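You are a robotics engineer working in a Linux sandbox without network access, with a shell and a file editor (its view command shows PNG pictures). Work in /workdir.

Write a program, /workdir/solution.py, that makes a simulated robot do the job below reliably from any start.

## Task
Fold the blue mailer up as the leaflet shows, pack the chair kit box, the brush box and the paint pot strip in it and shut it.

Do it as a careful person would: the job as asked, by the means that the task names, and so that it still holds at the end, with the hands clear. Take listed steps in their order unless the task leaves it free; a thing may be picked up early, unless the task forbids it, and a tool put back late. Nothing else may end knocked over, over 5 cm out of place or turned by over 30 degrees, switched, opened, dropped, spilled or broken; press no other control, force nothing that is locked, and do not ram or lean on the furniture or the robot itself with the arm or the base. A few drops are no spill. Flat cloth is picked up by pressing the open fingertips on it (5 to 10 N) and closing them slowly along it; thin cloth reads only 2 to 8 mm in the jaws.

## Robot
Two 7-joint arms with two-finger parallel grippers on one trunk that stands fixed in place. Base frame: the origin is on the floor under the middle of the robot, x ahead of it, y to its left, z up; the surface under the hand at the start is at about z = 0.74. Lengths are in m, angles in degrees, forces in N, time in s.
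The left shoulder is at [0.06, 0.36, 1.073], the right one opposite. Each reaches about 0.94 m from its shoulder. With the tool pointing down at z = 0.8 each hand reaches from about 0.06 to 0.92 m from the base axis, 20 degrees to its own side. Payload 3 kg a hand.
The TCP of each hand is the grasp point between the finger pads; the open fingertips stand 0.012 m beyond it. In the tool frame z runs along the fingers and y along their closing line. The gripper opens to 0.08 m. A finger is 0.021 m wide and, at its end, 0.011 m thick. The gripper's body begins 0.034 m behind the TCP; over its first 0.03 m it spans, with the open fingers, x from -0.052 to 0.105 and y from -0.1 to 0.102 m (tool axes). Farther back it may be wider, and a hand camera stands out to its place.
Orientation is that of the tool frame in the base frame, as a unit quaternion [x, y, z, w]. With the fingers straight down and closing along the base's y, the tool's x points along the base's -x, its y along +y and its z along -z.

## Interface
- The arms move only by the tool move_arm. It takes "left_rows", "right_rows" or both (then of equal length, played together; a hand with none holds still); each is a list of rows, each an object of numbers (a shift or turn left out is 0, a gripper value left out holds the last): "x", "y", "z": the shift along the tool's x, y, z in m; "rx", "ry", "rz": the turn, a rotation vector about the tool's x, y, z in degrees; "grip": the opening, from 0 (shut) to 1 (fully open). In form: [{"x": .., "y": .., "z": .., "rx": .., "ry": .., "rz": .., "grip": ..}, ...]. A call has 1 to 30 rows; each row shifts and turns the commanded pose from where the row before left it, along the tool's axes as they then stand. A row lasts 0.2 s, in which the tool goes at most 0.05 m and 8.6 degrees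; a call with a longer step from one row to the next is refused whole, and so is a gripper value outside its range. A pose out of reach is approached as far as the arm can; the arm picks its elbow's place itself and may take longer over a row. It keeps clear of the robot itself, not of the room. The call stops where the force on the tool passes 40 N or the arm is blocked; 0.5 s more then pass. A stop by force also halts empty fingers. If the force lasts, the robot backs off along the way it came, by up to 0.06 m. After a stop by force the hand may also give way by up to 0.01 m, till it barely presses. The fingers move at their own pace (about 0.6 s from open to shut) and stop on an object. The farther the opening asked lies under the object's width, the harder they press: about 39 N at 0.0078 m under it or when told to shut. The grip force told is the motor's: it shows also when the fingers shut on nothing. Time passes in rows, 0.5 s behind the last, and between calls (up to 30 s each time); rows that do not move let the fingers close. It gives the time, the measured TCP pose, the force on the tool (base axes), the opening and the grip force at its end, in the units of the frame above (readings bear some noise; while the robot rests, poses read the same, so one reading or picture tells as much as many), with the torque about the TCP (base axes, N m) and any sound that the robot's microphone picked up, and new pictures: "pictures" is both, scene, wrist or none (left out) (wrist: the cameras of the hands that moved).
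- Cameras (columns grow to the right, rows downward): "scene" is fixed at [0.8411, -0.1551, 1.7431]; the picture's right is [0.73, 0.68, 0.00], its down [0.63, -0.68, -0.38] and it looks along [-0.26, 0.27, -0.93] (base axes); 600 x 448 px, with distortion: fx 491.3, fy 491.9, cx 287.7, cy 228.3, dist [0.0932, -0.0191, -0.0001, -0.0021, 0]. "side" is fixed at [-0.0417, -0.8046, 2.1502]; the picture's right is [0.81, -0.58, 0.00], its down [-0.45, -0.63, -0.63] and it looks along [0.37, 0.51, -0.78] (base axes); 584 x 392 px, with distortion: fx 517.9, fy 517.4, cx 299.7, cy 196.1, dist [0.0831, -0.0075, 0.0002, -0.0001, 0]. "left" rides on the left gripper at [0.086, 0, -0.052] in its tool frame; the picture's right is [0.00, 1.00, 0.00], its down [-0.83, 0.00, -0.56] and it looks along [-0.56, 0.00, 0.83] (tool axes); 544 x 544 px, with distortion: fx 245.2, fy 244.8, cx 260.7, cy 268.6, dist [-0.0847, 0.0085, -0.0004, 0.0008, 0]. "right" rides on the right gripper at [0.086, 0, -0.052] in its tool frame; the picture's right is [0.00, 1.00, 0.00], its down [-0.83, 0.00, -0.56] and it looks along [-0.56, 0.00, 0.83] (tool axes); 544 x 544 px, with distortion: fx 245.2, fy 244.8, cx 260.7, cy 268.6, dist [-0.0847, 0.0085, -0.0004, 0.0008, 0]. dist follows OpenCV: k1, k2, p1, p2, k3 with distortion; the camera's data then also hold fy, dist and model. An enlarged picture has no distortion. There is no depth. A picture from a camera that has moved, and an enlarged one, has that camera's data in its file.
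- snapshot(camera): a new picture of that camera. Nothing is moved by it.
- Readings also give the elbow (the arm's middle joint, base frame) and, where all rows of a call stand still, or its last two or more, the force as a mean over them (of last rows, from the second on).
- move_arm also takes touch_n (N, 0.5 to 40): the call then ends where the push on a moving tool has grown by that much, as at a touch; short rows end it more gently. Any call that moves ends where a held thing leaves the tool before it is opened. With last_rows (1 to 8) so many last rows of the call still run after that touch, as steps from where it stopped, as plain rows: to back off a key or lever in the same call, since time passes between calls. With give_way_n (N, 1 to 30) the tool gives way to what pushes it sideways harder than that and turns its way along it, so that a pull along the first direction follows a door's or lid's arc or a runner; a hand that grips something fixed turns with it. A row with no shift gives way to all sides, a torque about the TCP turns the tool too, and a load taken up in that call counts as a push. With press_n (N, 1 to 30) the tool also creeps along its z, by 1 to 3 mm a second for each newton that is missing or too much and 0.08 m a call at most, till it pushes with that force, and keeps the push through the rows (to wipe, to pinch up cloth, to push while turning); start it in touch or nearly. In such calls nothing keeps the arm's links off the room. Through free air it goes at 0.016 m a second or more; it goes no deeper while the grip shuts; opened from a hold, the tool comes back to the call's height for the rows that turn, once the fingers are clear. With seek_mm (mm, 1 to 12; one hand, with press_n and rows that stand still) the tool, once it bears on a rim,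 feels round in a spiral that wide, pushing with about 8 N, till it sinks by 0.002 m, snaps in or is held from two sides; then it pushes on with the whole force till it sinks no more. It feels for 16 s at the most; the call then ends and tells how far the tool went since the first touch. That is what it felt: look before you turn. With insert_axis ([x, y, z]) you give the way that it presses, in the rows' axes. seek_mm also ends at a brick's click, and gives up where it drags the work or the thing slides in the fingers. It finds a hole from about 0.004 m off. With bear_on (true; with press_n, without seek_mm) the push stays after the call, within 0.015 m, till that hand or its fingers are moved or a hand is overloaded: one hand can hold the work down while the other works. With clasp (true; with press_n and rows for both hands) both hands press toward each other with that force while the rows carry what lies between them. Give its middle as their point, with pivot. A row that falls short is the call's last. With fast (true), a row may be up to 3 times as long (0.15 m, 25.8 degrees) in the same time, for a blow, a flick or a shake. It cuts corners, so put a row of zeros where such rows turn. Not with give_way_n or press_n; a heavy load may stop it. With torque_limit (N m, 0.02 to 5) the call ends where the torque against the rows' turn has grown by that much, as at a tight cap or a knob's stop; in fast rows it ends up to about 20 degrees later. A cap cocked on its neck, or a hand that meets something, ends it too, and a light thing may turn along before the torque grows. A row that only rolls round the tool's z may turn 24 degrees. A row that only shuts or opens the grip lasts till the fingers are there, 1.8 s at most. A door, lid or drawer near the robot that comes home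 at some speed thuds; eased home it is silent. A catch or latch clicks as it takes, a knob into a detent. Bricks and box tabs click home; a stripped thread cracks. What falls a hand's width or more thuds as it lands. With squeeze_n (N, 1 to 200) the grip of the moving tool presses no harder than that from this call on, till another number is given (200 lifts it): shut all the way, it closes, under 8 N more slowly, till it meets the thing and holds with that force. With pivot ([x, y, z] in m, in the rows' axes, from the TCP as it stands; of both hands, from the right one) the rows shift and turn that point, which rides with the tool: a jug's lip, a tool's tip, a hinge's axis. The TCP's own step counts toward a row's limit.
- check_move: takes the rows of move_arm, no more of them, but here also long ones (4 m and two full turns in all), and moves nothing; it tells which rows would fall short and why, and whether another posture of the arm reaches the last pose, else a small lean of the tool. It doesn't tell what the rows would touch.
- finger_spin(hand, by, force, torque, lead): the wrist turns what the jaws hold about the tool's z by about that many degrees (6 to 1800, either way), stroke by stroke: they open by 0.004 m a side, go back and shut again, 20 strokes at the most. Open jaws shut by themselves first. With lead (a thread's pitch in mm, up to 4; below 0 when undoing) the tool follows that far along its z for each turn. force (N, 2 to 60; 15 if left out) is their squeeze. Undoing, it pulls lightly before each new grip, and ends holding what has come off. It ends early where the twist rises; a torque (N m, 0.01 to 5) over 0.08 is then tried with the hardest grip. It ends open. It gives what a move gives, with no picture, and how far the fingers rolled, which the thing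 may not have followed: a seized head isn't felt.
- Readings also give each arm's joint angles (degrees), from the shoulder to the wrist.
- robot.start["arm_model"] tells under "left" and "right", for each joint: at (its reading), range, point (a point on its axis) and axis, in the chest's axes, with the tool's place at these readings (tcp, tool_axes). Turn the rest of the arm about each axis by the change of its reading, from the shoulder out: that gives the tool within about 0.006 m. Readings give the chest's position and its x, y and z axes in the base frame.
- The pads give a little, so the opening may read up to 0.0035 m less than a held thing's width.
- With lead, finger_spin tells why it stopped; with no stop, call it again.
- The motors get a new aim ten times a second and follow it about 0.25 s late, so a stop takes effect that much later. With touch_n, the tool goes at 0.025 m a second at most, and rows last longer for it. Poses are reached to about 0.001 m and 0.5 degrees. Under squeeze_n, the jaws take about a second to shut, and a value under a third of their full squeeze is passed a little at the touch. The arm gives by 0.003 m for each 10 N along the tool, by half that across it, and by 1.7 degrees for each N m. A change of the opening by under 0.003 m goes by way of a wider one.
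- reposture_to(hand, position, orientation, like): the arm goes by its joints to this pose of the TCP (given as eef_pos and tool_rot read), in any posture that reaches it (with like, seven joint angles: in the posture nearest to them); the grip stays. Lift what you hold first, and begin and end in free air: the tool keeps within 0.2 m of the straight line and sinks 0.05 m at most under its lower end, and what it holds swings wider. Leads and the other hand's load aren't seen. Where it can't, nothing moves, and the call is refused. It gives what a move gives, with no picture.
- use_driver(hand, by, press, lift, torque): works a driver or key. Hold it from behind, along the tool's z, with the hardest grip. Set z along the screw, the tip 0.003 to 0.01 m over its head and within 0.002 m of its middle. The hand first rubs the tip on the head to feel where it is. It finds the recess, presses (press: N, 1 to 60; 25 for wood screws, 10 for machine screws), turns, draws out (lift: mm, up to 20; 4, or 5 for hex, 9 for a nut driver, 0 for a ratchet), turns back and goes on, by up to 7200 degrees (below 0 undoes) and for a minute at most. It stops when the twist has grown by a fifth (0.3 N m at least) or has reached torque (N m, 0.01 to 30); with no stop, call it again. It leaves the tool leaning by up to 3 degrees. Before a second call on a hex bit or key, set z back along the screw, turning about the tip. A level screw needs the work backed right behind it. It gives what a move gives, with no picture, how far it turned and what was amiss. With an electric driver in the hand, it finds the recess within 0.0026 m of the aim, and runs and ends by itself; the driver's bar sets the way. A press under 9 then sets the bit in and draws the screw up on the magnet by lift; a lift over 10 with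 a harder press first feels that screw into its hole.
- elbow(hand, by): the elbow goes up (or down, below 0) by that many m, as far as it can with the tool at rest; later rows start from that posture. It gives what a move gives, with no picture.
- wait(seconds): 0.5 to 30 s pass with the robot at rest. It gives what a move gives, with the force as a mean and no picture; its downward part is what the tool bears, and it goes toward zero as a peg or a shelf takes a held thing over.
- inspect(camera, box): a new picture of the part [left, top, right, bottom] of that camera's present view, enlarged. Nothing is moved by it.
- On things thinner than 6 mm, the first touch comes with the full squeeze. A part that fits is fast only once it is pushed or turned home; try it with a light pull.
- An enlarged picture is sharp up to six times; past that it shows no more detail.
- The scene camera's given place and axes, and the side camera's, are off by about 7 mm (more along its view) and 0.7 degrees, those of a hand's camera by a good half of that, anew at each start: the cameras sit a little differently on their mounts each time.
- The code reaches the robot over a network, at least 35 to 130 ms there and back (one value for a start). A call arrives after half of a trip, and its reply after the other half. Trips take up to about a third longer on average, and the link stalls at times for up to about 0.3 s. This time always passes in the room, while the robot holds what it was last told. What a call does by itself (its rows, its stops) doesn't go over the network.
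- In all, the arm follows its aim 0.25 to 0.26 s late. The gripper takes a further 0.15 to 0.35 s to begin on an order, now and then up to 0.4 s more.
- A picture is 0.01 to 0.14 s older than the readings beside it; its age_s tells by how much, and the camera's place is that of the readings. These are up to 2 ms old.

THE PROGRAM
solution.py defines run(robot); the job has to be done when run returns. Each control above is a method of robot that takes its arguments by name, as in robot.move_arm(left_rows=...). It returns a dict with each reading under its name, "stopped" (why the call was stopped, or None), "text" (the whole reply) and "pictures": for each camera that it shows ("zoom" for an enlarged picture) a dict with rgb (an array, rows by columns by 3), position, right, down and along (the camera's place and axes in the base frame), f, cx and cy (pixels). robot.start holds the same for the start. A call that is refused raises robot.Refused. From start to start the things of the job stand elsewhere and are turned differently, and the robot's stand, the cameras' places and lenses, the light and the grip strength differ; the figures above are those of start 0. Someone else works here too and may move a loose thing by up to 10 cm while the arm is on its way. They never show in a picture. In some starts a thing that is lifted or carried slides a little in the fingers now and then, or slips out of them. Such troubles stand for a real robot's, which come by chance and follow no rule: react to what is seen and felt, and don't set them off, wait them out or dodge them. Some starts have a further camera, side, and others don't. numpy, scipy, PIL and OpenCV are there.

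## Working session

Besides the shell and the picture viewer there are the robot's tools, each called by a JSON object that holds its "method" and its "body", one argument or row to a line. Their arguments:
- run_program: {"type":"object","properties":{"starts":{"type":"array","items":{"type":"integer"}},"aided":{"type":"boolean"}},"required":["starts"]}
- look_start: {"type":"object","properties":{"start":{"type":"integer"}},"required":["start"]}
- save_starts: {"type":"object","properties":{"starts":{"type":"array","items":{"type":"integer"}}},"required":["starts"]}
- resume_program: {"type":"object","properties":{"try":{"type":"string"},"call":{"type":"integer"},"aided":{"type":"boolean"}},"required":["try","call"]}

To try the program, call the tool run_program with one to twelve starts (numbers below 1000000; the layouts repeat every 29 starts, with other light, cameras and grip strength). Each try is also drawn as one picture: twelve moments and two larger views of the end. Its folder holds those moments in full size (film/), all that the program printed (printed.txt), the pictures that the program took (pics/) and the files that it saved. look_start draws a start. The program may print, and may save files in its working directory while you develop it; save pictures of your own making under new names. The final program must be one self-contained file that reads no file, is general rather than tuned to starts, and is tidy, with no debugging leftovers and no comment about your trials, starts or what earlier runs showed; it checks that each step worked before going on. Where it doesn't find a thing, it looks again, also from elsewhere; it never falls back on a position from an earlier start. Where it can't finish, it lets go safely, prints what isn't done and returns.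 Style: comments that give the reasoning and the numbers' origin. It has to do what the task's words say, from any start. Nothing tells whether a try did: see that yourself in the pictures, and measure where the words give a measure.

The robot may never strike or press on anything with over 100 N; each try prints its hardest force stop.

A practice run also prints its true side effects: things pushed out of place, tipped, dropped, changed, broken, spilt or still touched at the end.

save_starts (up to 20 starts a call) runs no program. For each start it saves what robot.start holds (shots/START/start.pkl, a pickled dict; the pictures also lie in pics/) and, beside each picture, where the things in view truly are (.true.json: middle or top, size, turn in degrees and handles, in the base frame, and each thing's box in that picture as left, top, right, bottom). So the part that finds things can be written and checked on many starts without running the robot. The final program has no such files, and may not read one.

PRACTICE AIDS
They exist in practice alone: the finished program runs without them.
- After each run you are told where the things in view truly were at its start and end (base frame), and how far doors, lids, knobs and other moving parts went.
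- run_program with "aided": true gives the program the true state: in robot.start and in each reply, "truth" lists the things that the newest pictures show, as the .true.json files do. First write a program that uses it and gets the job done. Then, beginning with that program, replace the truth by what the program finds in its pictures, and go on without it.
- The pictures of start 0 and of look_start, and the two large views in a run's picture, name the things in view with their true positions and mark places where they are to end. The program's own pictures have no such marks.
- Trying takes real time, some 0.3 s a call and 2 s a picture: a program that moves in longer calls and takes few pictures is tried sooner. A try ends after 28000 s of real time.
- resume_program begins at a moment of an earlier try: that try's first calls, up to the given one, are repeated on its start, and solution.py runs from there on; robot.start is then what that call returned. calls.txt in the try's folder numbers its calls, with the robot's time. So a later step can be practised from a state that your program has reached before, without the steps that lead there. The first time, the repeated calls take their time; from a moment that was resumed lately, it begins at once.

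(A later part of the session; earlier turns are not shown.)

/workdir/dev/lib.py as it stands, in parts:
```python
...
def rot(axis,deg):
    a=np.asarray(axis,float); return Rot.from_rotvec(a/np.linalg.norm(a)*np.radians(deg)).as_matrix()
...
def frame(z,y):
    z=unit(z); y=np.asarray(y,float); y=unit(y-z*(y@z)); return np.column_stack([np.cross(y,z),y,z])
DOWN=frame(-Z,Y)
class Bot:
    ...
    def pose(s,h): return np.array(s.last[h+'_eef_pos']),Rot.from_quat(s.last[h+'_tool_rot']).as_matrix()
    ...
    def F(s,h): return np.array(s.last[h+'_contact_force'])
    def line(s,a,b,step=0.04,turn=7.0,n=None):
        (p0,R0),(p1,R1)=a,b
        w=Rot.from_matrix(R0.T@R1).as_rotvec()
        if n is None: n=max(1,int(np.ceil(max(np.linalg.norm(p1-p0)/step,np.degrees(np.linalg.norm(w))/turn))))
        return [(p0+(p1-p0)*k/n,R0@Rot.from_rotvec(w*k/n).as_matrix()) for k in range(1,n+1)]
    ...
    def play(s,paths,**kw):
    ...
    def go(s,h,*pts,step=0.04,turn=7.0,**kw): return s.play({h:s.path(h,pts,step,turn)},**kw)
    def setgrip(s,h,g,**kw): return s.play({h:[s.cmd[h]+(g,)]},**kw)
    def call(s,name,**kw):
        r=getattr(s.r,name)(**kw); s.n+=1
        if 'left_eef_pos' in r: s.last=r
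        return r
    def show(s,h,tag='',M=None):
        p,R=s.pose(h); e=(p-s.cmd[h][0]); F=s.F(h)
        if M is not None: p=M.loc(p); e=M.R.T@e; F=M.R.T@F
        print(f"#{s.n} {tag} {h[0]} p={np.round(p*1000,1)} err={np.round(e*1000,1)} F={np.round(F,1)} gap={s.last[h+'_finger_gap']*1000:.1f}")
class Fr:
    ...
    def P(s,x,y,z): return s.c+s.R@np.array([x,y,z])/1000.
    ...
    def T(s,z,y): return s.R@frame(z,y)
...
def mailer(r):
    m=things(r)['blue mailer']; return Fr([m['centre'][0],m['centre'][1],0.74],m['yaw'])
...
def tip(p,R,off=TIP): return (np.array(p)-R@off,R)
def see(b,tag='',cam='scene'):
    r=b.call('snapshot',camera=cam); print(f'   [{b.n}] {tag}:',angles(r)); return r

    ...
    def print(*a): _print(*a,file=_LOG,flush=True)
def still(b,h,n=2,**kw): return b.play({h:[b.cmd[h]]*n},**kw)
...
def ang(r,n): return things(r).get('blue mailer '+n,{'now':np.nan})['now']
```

```bash
cd /workdir; ls; ls dev runs; cat dev/lib.py; cat dev/e7.py; cat dev/mk.sh dev/lg
```

```text
dev
pics
runs
shots
solution.py
start0
tmp
dev:
e1.py
e2.py
e3.py
e4.py
e5.py
e6.py
e7.py
lg
lib.py
mk.sh
ortho.py

runs:
003_start25
004_start25
005_start25
006_start25
007_start25
008_start25
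009_start25
010_start25
011_start25
012_start25
013_start25
014_start25
015_start25
016_start25
017_start25
import numpy as np, cv2, json, pickle
from scipy.spatial.transform import Rotation as Rot
np.set_printoptions(precision=4, suppress=True, linewidth=160)
X,Y,Z=np.eye(3)
def rot(axis,deg):
    a=np.asarray(axis,float); return Rot.from_rotvec(a/np.linalg.norm(a)*np.radians(deg)).as_matrix()
def unit(v):
    v=np.asarray(v,float); return v/np.linalg.norm(v)
def frame(z,y):
    z=unit(z); y=np.asarray(y,float); y=unit(y-z*(y@z)); return np.column_stack([np.cross(y,z),y,z])
DOWN=frame(-Z,Y)
class Bot:
    def __init__(s,robot):
        s.r=robot; s.last=robot.start; s.n=0
        s.cmd={}; s.grip={}
        for h in('left','right'):
            s.sync(h); s.grip[h]=float(np.clip(s.last[h+'_finger_gap']/0.08,0,1))
    def pose(s,h): return np.array(s.last[h+'_eef_pos']),Rot.from_quat(s.last[h+'_tool_rot']).as_matrix()
    def sync(s,h): s.cmd[h]=s.pose(h)
    def F(s,h): return np.array(s.last[h+'_contact_force'])
    def line(s,a,b,step=0.04,turn=7.0,n=None):
        (p0,R0),(p1,R1)=a,b
        w=Rot.from_matrix(R0.T@R1).as_rotvec()
        if n is None: n=max(1,int(np.ceil(max(np.linalg.norm(p1-p0)/step,np.degrees(np.linalg.norm(w))/turn))))
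        return [(p0+(p1-p0)*k/n,R0@Rot.from_rotvec(w*k/n).as_matrix()) for k in range(1,n+1)]
    def rows(s,h,poses):
        p,R=s.cmd[h]; out=[]
        for q in poses:
            d=R.T@(q[0]-p); w=np.degrees(Rot.from_matrix(R.T@q[1]).as_rotvec())
            row=dict(x=float(d[0]),y=float(d[1]),z=float(d[2]),rx=float(w[0]),ry=float(w[1]),rz=float(w[2]))
            if len(q)>2 and q[2] is not None: row['grip']=float(q[2])
            out.append(row); p,R=q[0],q[1]
        return out
    def play(s,paths,**kw):
        n=max(len(v) for v in paths.values())
        paths={h:list(v)+[v[-1][:2]]*(n-len(v)) for h,v in paths.items()}
        pics=kw.pop('pictures',None)
        for i in range(0,n,30):
            a={h+'_rows':s.rows(h,v[i:i+30]) for h,v in paths.items()}
            if pics and i+30>=n: a['pictures']=pics
            s.last=s.r.move_arm(**a,**kw); s.n+=1
            if s.last['stopped']:
                print('  stopped:',s.last['stopped'][:75])
                for h in paths: s.sync(h)
                if 'passed its limit' in s.last['stopped']: raise RuntimeError('force stop')
                return s.last
            for h,v in paths.items():
                s.cmd[h]=v[i:i+30][-1][:2]
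                if np.linalg.norm(s.pose(h)[0]-s.cmd[h][0])>0.012:
                    print('  SHORT',h,s.pose(h)[0]-s.cmd[h][0],extra(s.last)); s.sync(h); return s.last
            if extra(s.last): print('  ',extra(s.last))
        return s.last
    def path(s,h,pts,step=0.04,turn=7.0):
        a=s.cmd[h]; out=[]
        for b in pts:
            b2=(np.array(b[0],float),b[1]); seg=s.line(a,b2,step,turn)
            if len(b)>2: seg[0]=seg[0]+(b[2],)
            out+=seg; a=b2
        return out
    def go(s,h,*pts,step=0.04,turn=7.0,**kw): return s.play({h:s.path(h,pts,step,turn)},**kw)
    def setgrip(s,h,g,**kw): return s.play({h:[s.cmd[h]+(g,)]},**kw)
    def call(s,name,**kw):
        r=getattr(s.r,name)(**kw); s.n+=1
        if 'left_eef_pos' in r: s.last=r
        return r
    def show(s,h,tag='',M=None):
        p,R=s.pose(h); e=(p-s.cmd[h][0]); F=s.F(h)
        if M is not None: p=M.loc(p); e=M.R.T@e; F=M.R.T@F
        print(f"#{s.n} {tag} {h[0]} p={np.round(p*1000,1)} err={np.round(e*1000,1)} F={np.round(F,1)} gap={s.last[h+'_finger_gap']*1000:.1f}")
class Fr:
    def __init__(s,c,yaw): s.c=np.array(c,float); s.yaw=yaw; s.R=rot(Z,yaw)
    def P(s,x,y,z): return s.c+s.R@np.array([x,y,z])/1000.
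    def loc(s,p): return s.R.T@(np.array(p)-s.c)
    def T(s,z,y): return s.R@frame(z,y)
def things(r):
    t=r.get('truth',[])
    if isinstance(t,dict): t=t.get('things',t)
    return {x['name']:x for x in t}
def angles(r):
    t=things(r)
    o=' '.join(''.join(w[0] for w in n.split()[2:]).upper()+f"={x['now']:.0f}" for n,x in sorted(t.items()) if 'now' in x)
    if 'blue mailer' in t: m=t['blue mailer']; o+=f" | {m['centre']} yaw {m['yaw']} tilt {m['tilt']}"
    return o
def mailer(r):
    m=things(r)['blue mailer']; return Fr([m['centre'][0],m['centre'][1],0.74],m['yaw'])
def project(pic,P):
    P=np.asarray(P,float)-pic['position']; z=P@pic['along']; x=P@pic['right']/z; y=P@pic['down']/z
    if 'dist' in pic:
        k1,k2,p1,p2,k3=pic['dist']; r2=x*x+y*y; k=1+r2*(k1+r2*(k2+r2*k3))
        x,y=x*k+2*p1*x*y+p2*(r2+2*x*x),y*k+p1*(r2+2*y*y)+2*p2*x*y
    return np.stack([pic['cx']+pic['f']*x,pic['cy']+pic.get('fy',pic['f'])*y],-1)
CAM=np.array([0.086,0,-0.052]); CAM_ALONG=unit([-0.563,0,0.8264])
def cam_pose(eye,target,right):
    """tool pose that puts the hand camera at eye, looking at target"""
    a=unit(np.array(target)-eye); R=frame(a,right)@frame(CAM_ALONG,Y).T
    return np.array(eye)-R@CAM,R

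TIP=np.array([0,0,0.012])
def tip(p,R,off=TIP): return (np.array(p)-R@off,R)
def see(b,tag='',cam='scene'):
    r=b.call('snapshot',camera=cam); print(f'   [{b.n}] {tag}:',angles(r)); return r

def extra(r):
    return ' | '.join(l for l in r['text'].split('\n') if not l.startswith(('time','left_','right_','chest','left joints allow','right joints allow','stops so far')))
def lean(M,az,t):
    """tool frame whose body leans by t degrees toward azimuth az (mailer frame), camera on the upper side"""
    d=np.array([np.cos(np.radians(az)),np.sin(np.radians(az)),0]); t=np.radians(t)
    z=-Z*np.cos(t)-d*np.sin(t); x=-d*np.cos(t)+Z*np.sin(t)
    return M.R@np.column_stack([x,np.cross(z,x),z])
_LOG=open('log.txt','w') if __name__!='lib' else None
if _LOG:
    _print=print
    def print(*a): _print(*a,file=_LOG,flush=True)
def still(b,h,n=2,**kw): return b.play({h:[b.cmd[h]]*n},**kw)
def bear(b,h,n=15,rows=8):
    R=b.cmd[h][1]
    r=b.play({h:[b.cmd[h]]*rows},press_n=n,bear_on=True,insert_axis=[float(v) for v in R.T@(-Z)]); b.sync(h); return r

def ang(r,n): return things(r).get('blue mailer '+n,{'now':np.nan})['now']
def run(robot):
    b=Bot(robot); M=mailer(robot.start); h='right'
    b.go('left',((0.5,0.45,1.05),DOWN))
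    R0=M.R@frame(-Z,-Y); R1=frame(-Z,-X)
    b.go(h,tip(M.P(0,0,60),R0)+(1,)); b.go(h,tip(M.P(0,0,8),R0),step=0.02); b.go(h,tip(M.P(0,0,-2),R0),step=0.003)
    b.go(h,tip((0.522,0.073,0.738),R1),step=0.01,turn=3); b.go(h,tip((0.522,0.073,0.82),R1)); r=see(b)
    M=mailer(r); x=40
    def Rt(t): return M.R@rot(X,-t)@frame(-Z,-Y)
    def at(th,rad,a=None):
        t=np.radians(th); return (M.P(x,-51.5-rad*np.cos(t),1.5+rad*np.sin(t)),Rt((th if a is None else a)-90))
    p,R=at(0,60,40)
    b.go(h,(p+np.array([-0.03,0,0.08]),R,0.7),(p+np.array([-0.03,0,0.0]),R),step=0.02); b.go(h,(p,R),step=0.01); b.show(h,'round',M); see(b)
    b.go(h,at(20,58,40),step=0.005); see(b)
    b.play({h:[(q[0],q[1],0) for q in b.line(b.cmd[h],at(40,58),n=6)]},squeeze_n=20); still(b,h,3); b.show(h,'pinch',M); r=see(b)
    a=40
    for target in (60,90,110,120,130):
        for t in np.arange(a+10,target+1,10):
            b.go(h,at(t,58),turn=4); still(b,h,6); b.show(h,f'to {t}',M); T=np.array(b.last[h+'_torque'])+np.cross(b.pose(h)[0]-M.P(0,-51.5,1.5),b.F(h)); print('  T',M.R.T@T)
        see(b,'held')
        b.setgrip(h,1); p,R=b.cmd[h]; b.go(h,(p-0.04*R[:,2],R)); r=see(b,'free')
        b.call('wait',seconds=10); r=see(b,'10 s')
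        if target==130: break
        M=mailer(r); th=ang(r,'front wall'); a=max(th,45)
        if not th>10: return
        p,R=at(th,60,a)
        b.go(h,(p-0.04*R[:,2],R,0.5),step=0.02); b.go(h,(p,R),step=0.01)
        b.play({h:[(q[0],q[1],0) for q in b.line(b.cmd[h],at(a,58),n=4)]}); still(b,h,3); b.show(h,'pinch',M)
        a=10*(a//10)
    b.call('wait',seconds=30); r=see(b,'40 s')
#!/bin/bash
cat /workdir/dev/lib.py "$@" > /workdir/solution.py
#!/bin/bash
d=$(ls -d /workdir/runs/* | tail -${1:-1} | head -1); echo $d; sed -E 's/ [A-Z]+=-?0\b//g' $d/log.txt | cut -c1-${2:-200}
```

View /workdir/start0/pics/000_scene.png

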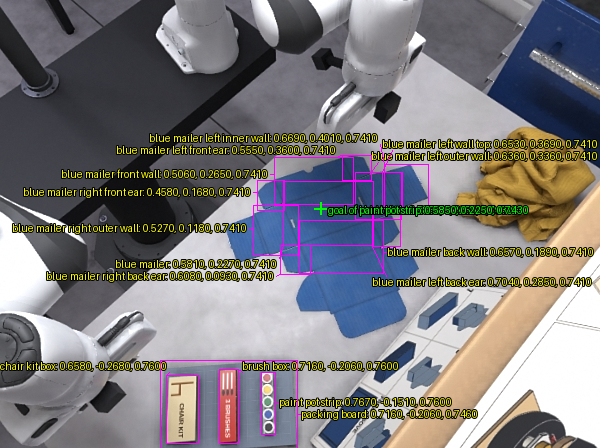

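```bash
cd /workdir; ls tmp pics | head -80; ls runs/017_start25 runs/017_start25/film; cat runs/017_start25/calls.txt | head -30; cat shots/0/pics/*scene.true.json 2>/dev/null | head -c 5000; ls shots/0 shots/0/*
```

```text
pics:

tmp:
a.png
b.png
ortho_raw.png
sc0.png
sc1.png
sc2.png
sc3.png
runs/017_start25:
calls.txt
film
film.png
log.txt
pics
printed.txt
solution.py

runs/017_start25/film:
00_0s.png
01_6s.png
02_12s.png
03_12s.png
04_16s.png
05_18s.png
06_27s.png
07_27s.png
08_30s.png
09_40s.png
10_40s.png
11_40s.png
1 2.5 s move_arm
2 5.8 s move_arm
3 7.0 s move_arm
4 8.4 s move_arm
5 10.7 s move_arm
6 11.9 s move_arm
7 11.9 s snapshot
8 14.9 s move_arm
9 16.1 s move_arm
10 16.2 s snapshot
11 17.8 s move_arm
12 17.9 s snapshot
13 19.7 s move_arm
14 20.9 s move_arm
15 21.0 s snapshot
16 22.2 s move_arm
17 23.9 s move_arm
18 25.1 s move_arm
19 26.9 s move_arm
20 27.0 s snapshot
21 28.6 s move_arm
22 29.6 s move_arm
23 29.7 s snapshot
24 40.3 s wait
25 40.3 s snapshot
{"time_s": 0.0, "things": [{"name": "blue mailer", "centre": [0.581, 0.227, 0.741], "size": [0.176, 0.103, 0.003], "yaw": -117.0, "tilt": 0, "foot_top_z": [0.74, 0.743], "box": [283, 181, 373, 245]}, {"name": "chair kit box", "centre": [0.658, -0.268, 0.76], "size": [0.112, 0.052, 0.016], "yaw": -43.0, "tilt": 0, "foot_top_z": [0.752, 0.768], "box": [166, 375, 198, 443]}, {"name": "blue mailer inside", "top": [0.585, 0.225, 0.743], "size": [0.132, 0.076], "yaw": -117.0}, {"name": "brush box", "centre": [0.716, -0.206, 0.76], "size": [0.125, 0.032, 0.016], "yaw": -43.0, "tilt": 0, "foot_top_z": [0.752, 0.768], "box": [219, 369, 238, 443]}, {"name": "paint pot strip", "centre": [0.767, -0.151, 0.76], "size": [0.108, 0.022, 0.016], "yaw": -43.0, "tilt": 0, "foot_top_z": [0.752, 0.768], "box": [261, 372, 275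, 434]}, {"name": "packing board", "centre": [0.716, -0.206, 0.746], "size": [0.15, 0.25, 0.012], "yaw": -43.0, "tilt": 0, "foot_top_z": [0.74, 0.752], "box": [160, 360, 297, 455]}, {"name": "blue mailer left outer wall", "centre": [0.636, 0.336, 0.741], "moves": "turns", "axis": [0.89, -0.45, 0.0], "pivot": [0.621, 0.306, 0.741], "now": -0.0, "shut_open": [90.0, 0.0], "box": [355, 172, 401, 219]}, {"name": "blue mailer front wall", "centre": [0.506, 0.265, 0.741], "moves": "turns", "axis": [0.45, 0.89, 0.0], "pivot": [0.535, 0.25, 0.741], "now": 0.0, "shut_open": [90.0, 0.0], "box": [274, 157, 353, 204]}, {"name": "blue mailer left front ear", "centre": [0.555, 0.36, 0.741], "handles": [[0.566, 0.374, 0.741]], "moves": "turns", "axis": [0.89, -0.45, 0.0], "pivot": [0.543, 0.341, 0.741], "now": -0.0, "shut_open": [90.0, 0.0], "box": [342, 155, 371, 180]}, {"name": "blue mailer left wall top", "centre": [0.653, 0.369, 0.741], "moves": "turns", "axis": [0.89, -0.45, 0.0], "pivot": [0.651, 0.366, 0.741], "now": -0.0, "shut_open": [90.0, 0.0], "box": [382, 172, 402, 209]}, {"name": "blue mailer back wall", "centre": [0.657, 0.189, 0.741], "moves": "turns", "axis": [-0.45, -0.89, 0.0], "pivot": [0.627, 0.204, 0.741], "now": -0.0, "shut_open": [90.0, 0.0], "box": [299, 220, 383, 273]}, {"name": "blue mailer left back ear", "centre": [0.704, 0.285, 0.741], "handles": [[0.708, 0.302, 0.741]], "moves": "turns", "axis": [0.89, -0.45, 0.0], "pivot": [0.696, 0.264, 0.741], "now": 0.0, "shut_open": [90.0, 0.0], "box": [372, 214, 400, 246]}, {"name": "blue mailer left inner wall", "centre": [0.669, 0.401, 0.741], "handles": [[0.68, 0.424, 0.741]], "moves": "turns", "axis": [0.89, -0.45, 0.0], "pivot": [0.654, 0.372, 0.741], "now": -0.0, "shut_open": [90.0, 0.0], "box": [384, 164, 428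, 208]}, {"name": "blue mailer right front ear", "centre": [0.458, 0.168, 0.741], "handles": [[0.454, 0.151, 0.741]], "moves": "turns", "axis": [-0.89, 0.45, 0.0], "pivot": [0.467, 0.189, 0.741], "now": -0.0, "shut_open": [90.0, 0.0], "box": [257, 180, 284, 210]}, {"name": "blue mailer right outer wall", "centre": [0.527, 0.118, 0.741], "moves": "turns", "axis": [-0.89, 0.45, 0.0], "pivot": [0.542, 0.148, 0.741], "now": -0.0, "shut_open": [90.0, 0.0], "box": [253, 205, 298, 255]}, {"name": "blue mailer right back ear", "centre": [0.608, 0.093, 0.741], "handles": [[0.597, 0.08, 0.741]], "moves": "turns", "axis": [-0.89, 0.45, 0.0], "pivot": [0.62, 0.112, 0.741], "now": 0.0, "shut_open": [90.0, 0.0], "box": [280, 245, 310, 274]}]}shots/0/start.pkl

shots/0:
pics
start.pkl

shots/0/pics:
000_left.json
000_left.png
000_left.true.json
000_right.json
000_right.png
000_right.true.json
000_scene.json
000_scene.png
000_scene.true.json
000_side.json
000_side.png
000_side.true.json
```

View /workdir/start0/pics/000_side.png

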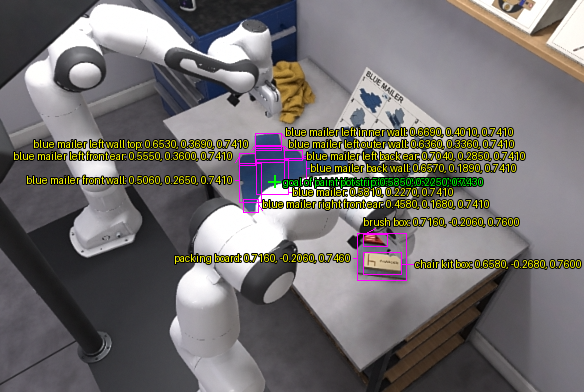

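```bash
cd /workdir; python3 - <<'E'
import json,numpy as np,glob
for s in (25,):
    seen={}
    for f in glob.glob(f'shots/{s}/pics/*.true.json'):
        for t in json.load(open(f))['things']: seen[t['name']]=t
    m=seen['blue mailer']; c=np.array(m['centre']); a=np.radians(m['yaw']); R=np.array([[np.cos(a),-np.sin(a),0],[np.sin(a),np.cos(a),0],[0,0,1]])
    for n,t in seen.items():
        o={k:(np.round((np.array(v)-c)@R*1000).tolist() if k in('centre','handles','pivot','top') else v) for k,v in t.items() if k!='box'}
        print(o)
E
cat runs/017_start25/printed.txt | head -40; ls runs/00[3-5]*/pics | head -40
```

```text
{'name': 'blue mailer', 'centre': [0.0, 0.0, 0.0], 'size': [0.176, 0.103, 0.003], 'yaw': -99.0, 'tilt': 0, 'foot_top_z': [0.74, 0.743]}
{'name': 'chair kit box', 'centre': [486.0, 5.0, 19.0], 'size': [0.112, 0.052, 0.016], 'yaw': -6.0, 'tilt': 0, 'foot_top_z': [0.752, 0.768]}
{'name': 'blue mailer inside', 'top': [-1.0, 4.0, 2.0], 'size': [0.132, 0.076], 'yaw': -99.0}
{'name': 'brush box', 'centre': [402.0, 1.0, 19.0], 'size': [0.125, 0.032, 0.016], 'yaw': -6.0, 'tilt': 0, 'foot_top_z': [0.752, 0.768]}
{'name': 'paint pot strip', 'centre': [326.0, -3.0, 19.0], 'size': [0.108, 0.022, 0.016], 'yaw': -6.0, 'tilt': 0, 'foot_top_z': [0.752, 0.768]}
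{'name': 'blue mailer left back ear', 'centre': [-108.0, 82.0, 0.0], 'handles': [[-126.0, 78.0, 0.0]], 'moves': 'turns', 'axis': [0.99, -0.15, 0.0], 'pivot': [-86.0, 85.0, 0.0], 'now': 0.0, 'shut_open': [90.0, 0.0]}
{'name': 'blue mailer left outer wall', 'centre': [-122.0, -1.0, 0.0], 'moves': 'turns', 'axis': [0.99, -0.15, 0.0], 'pivot': [-89.0, -1.0, 0.0], 'now': -0.0, 'shut_open': [90.0, 0.0]}
{'name': 'blue mailer back wall', 'centre': [-1.0, 85.0, 0.0], 'moves': 'turns', 'axis': [-0.15, -0.99, 0.0], 'pivot': [-1.0, 51.0, 0.0], 'now': -0.0, 'shut_open': [90.0, 0.0]}
{'name': 'blue mailer left wall top', 'centre': [-160.0, -2.0, 0.0], 'moves': 'turns', 'axis': [0.99, -0.15, 0.0], 'pivot': [-156.0, -1.0, 0.0], 'now': -0.0, 'shut_open': [90.0, 0.0]}
{'name': 'blue mailer left front ear', 'centre': [-107.0, -85.0, 0.0], 'handles': [[-124.0, -81.0, 0.0]], 'moves': 'turns', 'axis': [0.99, -0.15, 0.0], 'pivot': [-85.0, -86.0, 0.0], 'now': -0.0, 'shut_open': [90.0, 0.0]}
{'name': 'blue mailer left inner wall', 'centre': [-195.0, -2.0, 0.0], 'handles': [[-220.0, -2.0, 0.0]], 'moves': 'turns', 'axis': [0.99, -0.15, 0.0], 'pivot': [-163.0, -1.0, 0.0], 'now': -0.0, 'shut_open': [90.0, 0.0]}
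{'name': 'blue mailer left lid wing', 'centre': [-103.0, 167.0, 0.0], 'handles': [[-129.0, 176.0, 0.0]], 'moves': 'turns', 'axis': [0.99, -0.15, 0.0], 'pivot': [-79.0, 166.0, 0.0], 'now': 0.0, 'shut_open': [90.0, 0.0]}
{'name': 'blue mailer front wall', 'centre': [0.0, -85.0, 0.0], 'moves': 'turns', 'axis': [0.15, 0.99, 0.0], 'pivot': [0.0, -52.0, 0.0], 'now': 0.0, 'shut_open': [90.0, 0.0]}
{'name': 'blue mailer lid', 'centre': [-1.0, 168.0, 0.0], 'moves': 'turns', 'axis': [-0.15, -0.99, 0.0], 'pivot': [-2.0, 118.0, 0.0], 'now': -0.0, 'shut_open': [90.0, 0.0]}
{'name': 'blue mailer right back ear', 'centre': [106.0, 84.0, 0.0], 'handles': [[123.0, 80.0, 0.0]], 'moves': 'turns', 'axis': [-0.99, 0.15, 0.0], 'pivot': [84.0, 86.0, 0.0], 'now': 0.0, 'shut_open': [90.0, 0.0]}
{'name': 'blue mailer right outer wall', 'centre': [121.0, 1.0, 0.0], 'moves': 'turns', 'axis': [-0.99, 0.15, 0.0], 'pivot': [88.0, 1.0, 0.0], 'now': -0.0, 'shut_open': [90.0, 0.0]}
runs/003_start25/pics:
000_left.json
000_left.png
000_right.json
000_right.png
000_scene.json
000_scene.png
000_side.json
000_side.png
001_zoom.json
001_zoom.png
002_zoom.json
002_zoom.png
003_zoom.json
003_zoom.png
004_zoom.json
004_zoom.png
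005_zoom.json
005_zoom.png
006_zoom.json
006_zoom.png
007_zoom.json
007_zoom.png

runs/004_start25/pics:
000_left.json
000_left.png
000_right.json
000_right.png
000_scene.json
000_scene.png
000_side.json
000_side.png
002_left.json
002_left.png
003_zoom.json
003_zoom.png
004_zoom.json
004_zoom.png
005_zoom.json
```

```bash
cd /workdir; python3 - <<'E'
from PIL import Image
import glob
fs=sorted(glob.glob('runs/00[34]*/pics/*zoom.png'))
print([(f,Image.open(f).size) for f in fs])
ims=[Image.open(f).convert('RGB').resize((300,300)) for f in fs]
W=Image.new('RGB',(300*5,300*((len(ims)+4)//5)))
for i,m in enumerate(ims): W.paste(m,(300*(i%5),300*(i//5)))
W.save('tmp/a.png')
E
```

```text
[('runs/003_start25/pics/001_zoom.png', (600, 447)), ('runs/003_start25/pics/002_zoom.png', (600, 447)), ('runs/003_start25/pics/003_zoom.png', (600, 447)), ('runs/003_start25/pics/004_zoom.png', (600, 447)), ('runs/003_start25/pics/005_zoom.png', (600, 447)), ('runs/003_start25/pics/006_zoom.png', (600, 447)), ('runs/003_start25/pics/007_zoom.png', (600, 447)), ('runs/004_start25/pics/003_zoom.png', (544, 544)), ('runs/004_start25/pics/004_zoom.png', (544, 544)), ('runs/004_start25/pics/005_zoom.png', (544, 544)), ('runs/004_start25/pics/006_zoom.png', (544, 544)), ('runs/004_start25/pics/007_zoom.png', (544, 544)), ('runs/004_start25/pics/008_zoom.png', (544, 544)), ('runs/004_start25/pics/009_zoom.png', (544, 544)), ('runs/004_start25/pics/012_zoom.png', (544, 544)), ('runs/004_start25/pics/013_zoom.png', (544, 544)), ('runs/004_start25/pics/014_zoom.png', (544, 544)), ('runs/004_start25/pics/015_zoom.png', (544, 544)), ('runs/004_start25/pics/024_zoom.png', (544, 544)), ('runs/004_start25/pics/025_zoom.png', (544, 544)), ('runs/004_start25/pics/031_zoom.png', (544, 544)), ('runs/004_start25/pics/032_zoom.png',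 (544, 544)), ('runs/004_start25/pics/037_zoom.png', (544, 544)), ('runs/004_start25/pics/039_zoom.png', (544, 544))]
```

View /workdir/tmp/a.png

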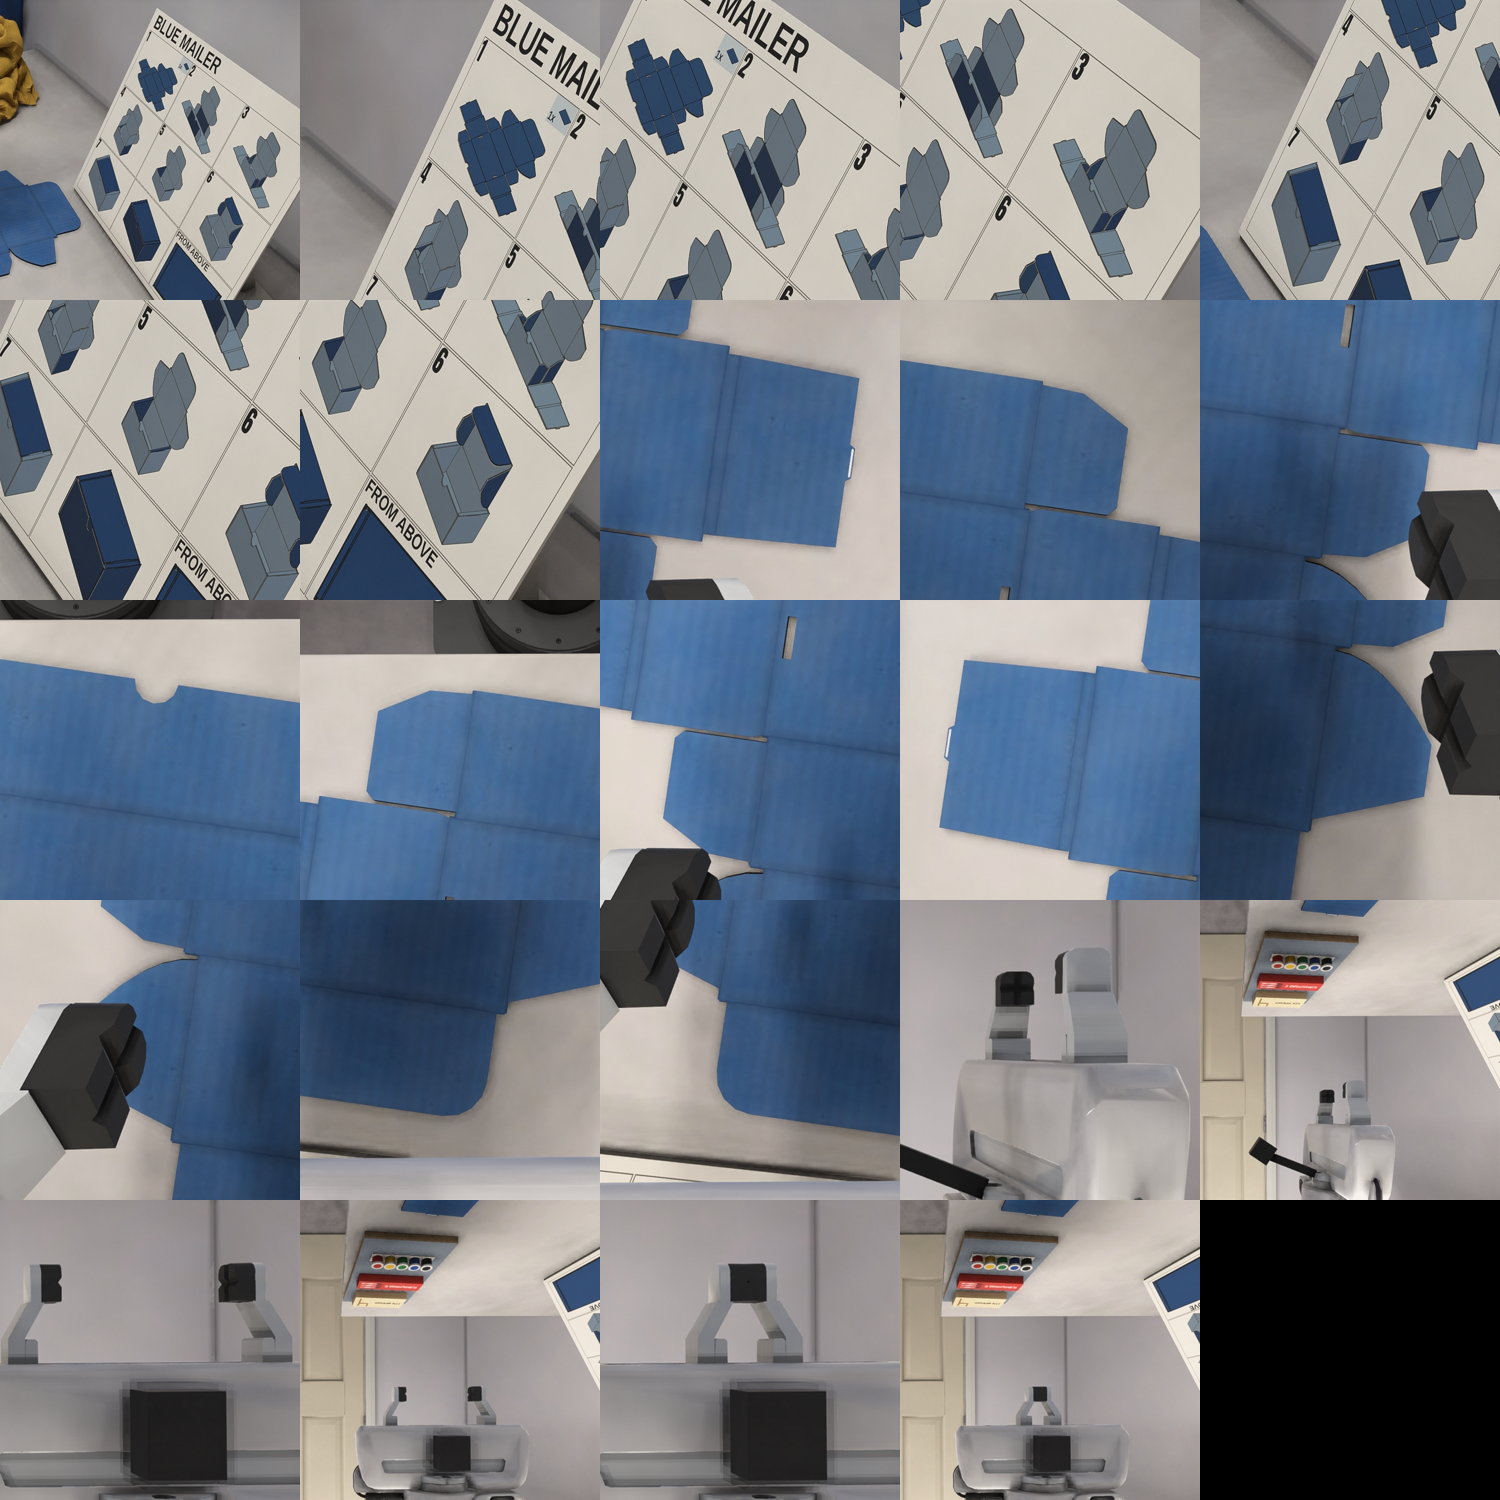

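```bash
cd /workdir; cat > dev/e8.py <<'E'
def drag_to(b,h,c,yaw,n=5,depth=-1):
    for k in range(n):
        M=mailer(see(b,'drag'))
        d=np.array(c)-M.c[:2]; da=(yaw-M.yaw+180)%360-180
        if np.linalg.norm(d)<0.004 and abs(da)<3: return M
        R0=M.R@frame(-Z,-Y); R1=rot(Z,da)@R0
        b.go(h,tip(M.P(0,0,40),R0)+(1,)); b.go(h,tip(M.P(0,0,8),R0),step=0.02); b.go(h,tip(M.P(0,0,depth),R0),step=0.003); b.show(h,'press',M)
        q=M.P(0,0,depth)+np.append(d,0)*1.0
        b.go(h,tip(q,R1),step=0.01,turn=3); b.show(h,'end',M); b.go(h,tip(q+0.03*Z,R1)); b.go(h,tip(q+(0.03,-0.15,0.08),R1))
    return mailer(see(b))
def run(robot):
    b=Bot(robot); M=mailer(robot.start); h='right'
    b.go('left',((0.5,0.45,1.05),DOWN))
    M=drag_to(b,h,(0.515,0.05),-90); x=40
    def Rt(t): return M.R@rot(X,-t)@frame(-Z,-Y)
    def at(th,rad,a=None):
        t=np.radians(th); return (M.P(x,-51.5-rad*np.cos(t),1.5+rad*np.sin(t)),Rt((th if a is None else a)-90))
    p,R=at(0,56,40)
    b.go(h,(p+np.array([-0.03,0,0.08]),R,0.7),(p+np.array([-0.03,0,0.0]),R),step=0.02); b.go(h,(p,R),step=0.01); b.show(h,'round',M); see(b)
    b.go(h,at(20,56,40),step=0.005); b.show(h,'20',M); see(b)
    b.play({h:[(q[0],q[1],0) for q in b.line(b.cmd[h],at(40,56),n=6)]},squeeze_n=20); still(b,h,3); b.show(h,'pinch',M); r=see(b)
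    a=40
    for target in (60,90,110,120,130):
        for t in np.arange(a+10,target+1,10):
            b.go(h,at(t,56),turn=4); still(b,h,6); T=np.array(b.last[h+'_torque'])+np.cross(b.pose(h)[0]-M.P(0,-51.5,1.5),b.F(h)); b.show(h,f'to {t} T={np.round(M.R.T@T,2)}',M)
        see(b,'held')
        b.setgrip(h,1); p,R=b.cmd[h]; b.go(h,(p-0.04*R[:,2],R)); r=see(b,'free')
        b.call('wait',seconds=10); r=see(b,'10 s')
        if target==130: break
        M=mailer(r); th=ang(r,'front wall'); a=max(th,45)
        if not th>10: return
        p,R=at(th,58,a)
        b.go(h,(p-0.04*R[:,2],R,0.5),step=0.02); b.go(h,(p,R),step=0.01)
        b.play({h:[(q[0],q[1],0) for q in b.line(b.cmd[h],at(a,56),n=4)]}); still(b,h,3); b.show(h,'pinch',M)
        a=10*(a//10)
    b.call('wait',seconds=30); r=see(b,'40 s')
E
dev/mk.sh dev/e8.py
```

```text
(no output)
```

{"method": "run_program", "body": {
  "starts": [25],
  "aided": true
}}

```text
start 25: the program ran to its end; ended at 75 s after 55 calls; force stops 0; side effects: none; picture: runs/018_start25/film.png
truly, at the start (base frame, m): blue mailer middle [0.596, 0.073, 0.741], turned -99.0 degrees; chair kit box middle [0.525, -0.408, 0.76], turned -6.0 degrees; blue mailer inside top [0.6, 0.073, 0.743], turned -99.0 degrees; brush box middle [0.534, -0.324, 0.76], turned -6.0 degrees; paint pot strip middle [0.542, -0.249, 0.76], turned -6.0 degrees; blue mailer left back ear middle [0.694, 0.167, 0.741], turned to 0.0 degrees (shut 90.0, open 0.0); blue mailer left outer wall middle [0.614, 0.194, 0.741], turned to -0.0 degrees (shut 90.0, open 0.0); blue mailer back wall middle [0.68, 0.061, 0.741], turned to -0.0 degrees (shut 90.0, open 0.0); blue mailer left wall top middle [0.619, 0.231, 0.741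], turned to -0.0 degrees (shut 90.0, open 0.0); blue mailer left front ear middle [0.529, 0.192, 0.741], turned to -0.0 degrees (shut 90.0, open 0.0); blue mailer left inner wall middle [0.625, 0.266, 0.741], turned to -0.0 degrees (shut 90.0, open 0.0); blue mailer left lid wing middle [0.777, 0.149, 0.741], turned to 0.0 degrees (shut 90.0, open 0.0); blue mailer front wall middle [0.512, 0.086, 0.741], turned to 0.0 degrees (shut 90.0, open 0.0); blue mailer lid middle [0.762, 0.048, 0.741], turned to -0.0 degrees (shut 90.0, open 0.0); blue mailer right back ear middle [0.662, -0.045, 0.741], turned to 0.0 degrees (shut 90.0, open 0.0); blue mailer right outer wall middle [0.578, -0.047, 0.741], turned to -0.0 degrees (shut 90.0, open 0.0)
truly, at the end (base frame, m): blue mailer middle [0.549, 0.05, 0.742], turned -91.0 degrees; chair kit box middle [0.525, -0.408, 0.76], turned -6.0 degrees; blue mailer inside top [0.553, 0.05, 0.743], turned -91.0 degrees; brush box middle [0.534, -0.324, 0.76], turned -6.0 degrees; paint pot strip middle [0.542, -0.249, 0.76], turned -6.0 degrees; blue mailer front wall middle [0.465, 0.052, 0.742], turned to 0.2 degrees (shut 90.0, open 0.0); blue mailer right front ear middle [0.463, -0.055, 0.742], turned to 0.2 degrees (shut 90.0, open 0.0); blue mailer right outer wall middle [0.546, -0.072, 0.742], turned to 0.0 degrees (shut 90.0, open 0.0); blue mailer left front ear middle [0.468, 0.16, 0.742], turned to 0.2 degrees (shut 90.0, open 0.0); blue mailer right wall top middle [0.546, -0.108, 0.742], turned to -0.0 degrees (shut 90.0, open 0.0); blue mailer right inner wall middle [0.545, -0.144, 0.742], turned to -0.0 degrees (shut 90.0, open 0.0); blue mailer left outer wall middle [0.552, 0.172, 0.742], turned to -0.0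 degrees (shut 90.0, open 0.0); blue mailer back wall middle [0.634, 0.048, 0.742], turned to 0.0 degrees (shut 90.0, open 0.0); blue mailer right back ear middle [0.63, -0.059, 0.742], turned to 0.1 degrees (shut 90.0, open 0.0); blue mailer left wall top middle [0.553, 0.209, 0.742], turned to 0.0 degrees (shut 90.0, open 0.0); blue mailer left back ear middle [0.635, 0.156, 0.742], turned to 0.1 degrees (shut 90.0, open 0.0)
truly, parts that move: blue mailer left back ear turns from 90 (shut) to 0 (open) degrees: 0 at the start, 0 to 0.1 on the way, 0.1 at the end; blue mailer left outer wall turns from 90 (shut) to 0 (open) degrees: -0 at the start, -0 to 0.3 on the way, -0 at the end; blue mailer back wall turns from 90 (shut) to 0 (open) degrees: -0 at the start, -0 to -0 on the way, 0 at the end; blue mailer left wall top turns from 90 (shut) to 0 (open) degrees: -0 at the start, -0 to -0 on the way, 0 at the end; blue mailer left front ear turns from 90 (shut) to 0 (open) degrees: -0 at the start, -0 to 0.2 on the way, 0.2 at the end; blue mailer left inner wall turns from 90 (shut) to 0 (open) degrees: -0 at the start, -0 to -0 on the way, -0 at the end; blue mailer left lid wing turns from 90 (shut) to 0 (open) degrees: 0 at the start, 0 to 0 on the way, 0 at the end; blue mailer front wall turns from 90 (shut) to 0 (open) degrees: 0 at the start, 0 to 0.2 on the way, 0.2 at the end
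```

```bash
cd /workdir; dev/lg
```

```text
/workdir/runs/018_start25
   [2] drag: | [0.596, 0.073, 0.741] yaw -99.0 tilt 0
#5 press r p=[ 0.3 -1.  14.7] err=[ 0.3 -1.   3.7] F=[ 2.2 -2.1  8.1] gap=79.9
#6 end r p=[ 35.  -75.9  15.1] err=[-0.4  0.5  4.1] F=[-2.1  1.5  4.1] gap=80.0
   [9] drag: | [0.559, 0.062, 0.742] yaw -96.0 tilt 0
#12 press r p=[-0.6  0.2 14.9] err=[-0.6  0.2  3.9] F=[ 0.9 -1.8  5.5] gap=79.7
#13 end r p=[ 15.2 -42.4  14.8] err=[-1.3  0.1  3.8] F=[-1.5  1.3  7.2] gap=79.5
   [16] drag: | [0.537, 0.056, 0.742] yaw -95.0 tilt 0
#19 press r p=[-0.9  0.5 15.1] err=[-0.9  0.5  4.1] F=[ 2.  -0.1  5.7] gap=80.2
#20 end r p=[  6.5 -20.5  14.7] err=[-1.4  0.9  3.7] F=[-1.6  1.4  7.4] gap=80.2
   [23] drag: | [0.53, 0.054, 0.742] yaw -94.0 tilt 0
#26 press r p=[-0.5 -0.  15. ] err=[-0.5 -0.   4. ] F=[ 1.8 -0.6  5.8] gap=80.1
#27 end r p=[  4.2 -14.   14.9] err=[-0.8  0.6  3.9] F=[-1.4  0.8  5.1] gap=79.6
   [30] drag: | [0.525, 0.052, 0.742] yaw -93.0 tilt 0
#33 press r p=[-0.2 -0.1 14.9] err=[-0.2 -0.1  3.9] F=[0.5 0.3 8.1] gap=80.2
#34 end r p=[ 2.2 -9.6 15.1] err=[-0.3  0.3  4.1] F=[-2.   1.8  5.1] gap=80.1
   [37] : | [0.522, 0.051, 0.741] yaw -92.0 tilt 0
#39 round r p=[  41.2 -107.2    3.3] err=[1.2 0.3 1.8] F=[-0.4  0.5 -0.8] gap=56.0
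   [40] : | [0.522, 0.051, 0.741] yaw -92.0 tilt 0
#41 20 r p=[  40.3 -103.7   21.1] err=[0.3 0.5 0.4] F=[-0.3 -0.1  0.4] gap=56.0
   [42] : | [0.522, 0.051, 0.741] yaw -92.0 tilt 0
#44 pinch r p=[ 40.2 -94.7  38.3] err=[ 0.2 -0.3  0.8] F=[-0.3 -0.2  0.1] gap=0.0
   [45] : | [0.549, 0.05, 0.742] yaw -91.0 tilt 0
#47 to 50 T=[-0.03  0.03  0.01] r p=[ 40.2 -87.3  44.1] err=[ 0.2  0.2 -0.3] F=[ 0.   0.  -0.1] gap=0.0
#49 to 60 T=[ 0.   -0.05  0.  ] r p=[ 39.5 -79.7  50.1] err=[-0.5 -0.2  0.1] F=[-0.4 -0.1  0.2] gap=0.0
   [50] held: | [0.549, 0.05, 0.742] yaw -91.0 tilt 0
   [53] free: | [0.549, 0.05, 0.742] yaw -91.0 tilt 0
   [55] 10 s: | [0.549, 0.05, 0.742] yaw -91.0 tilt 0
```

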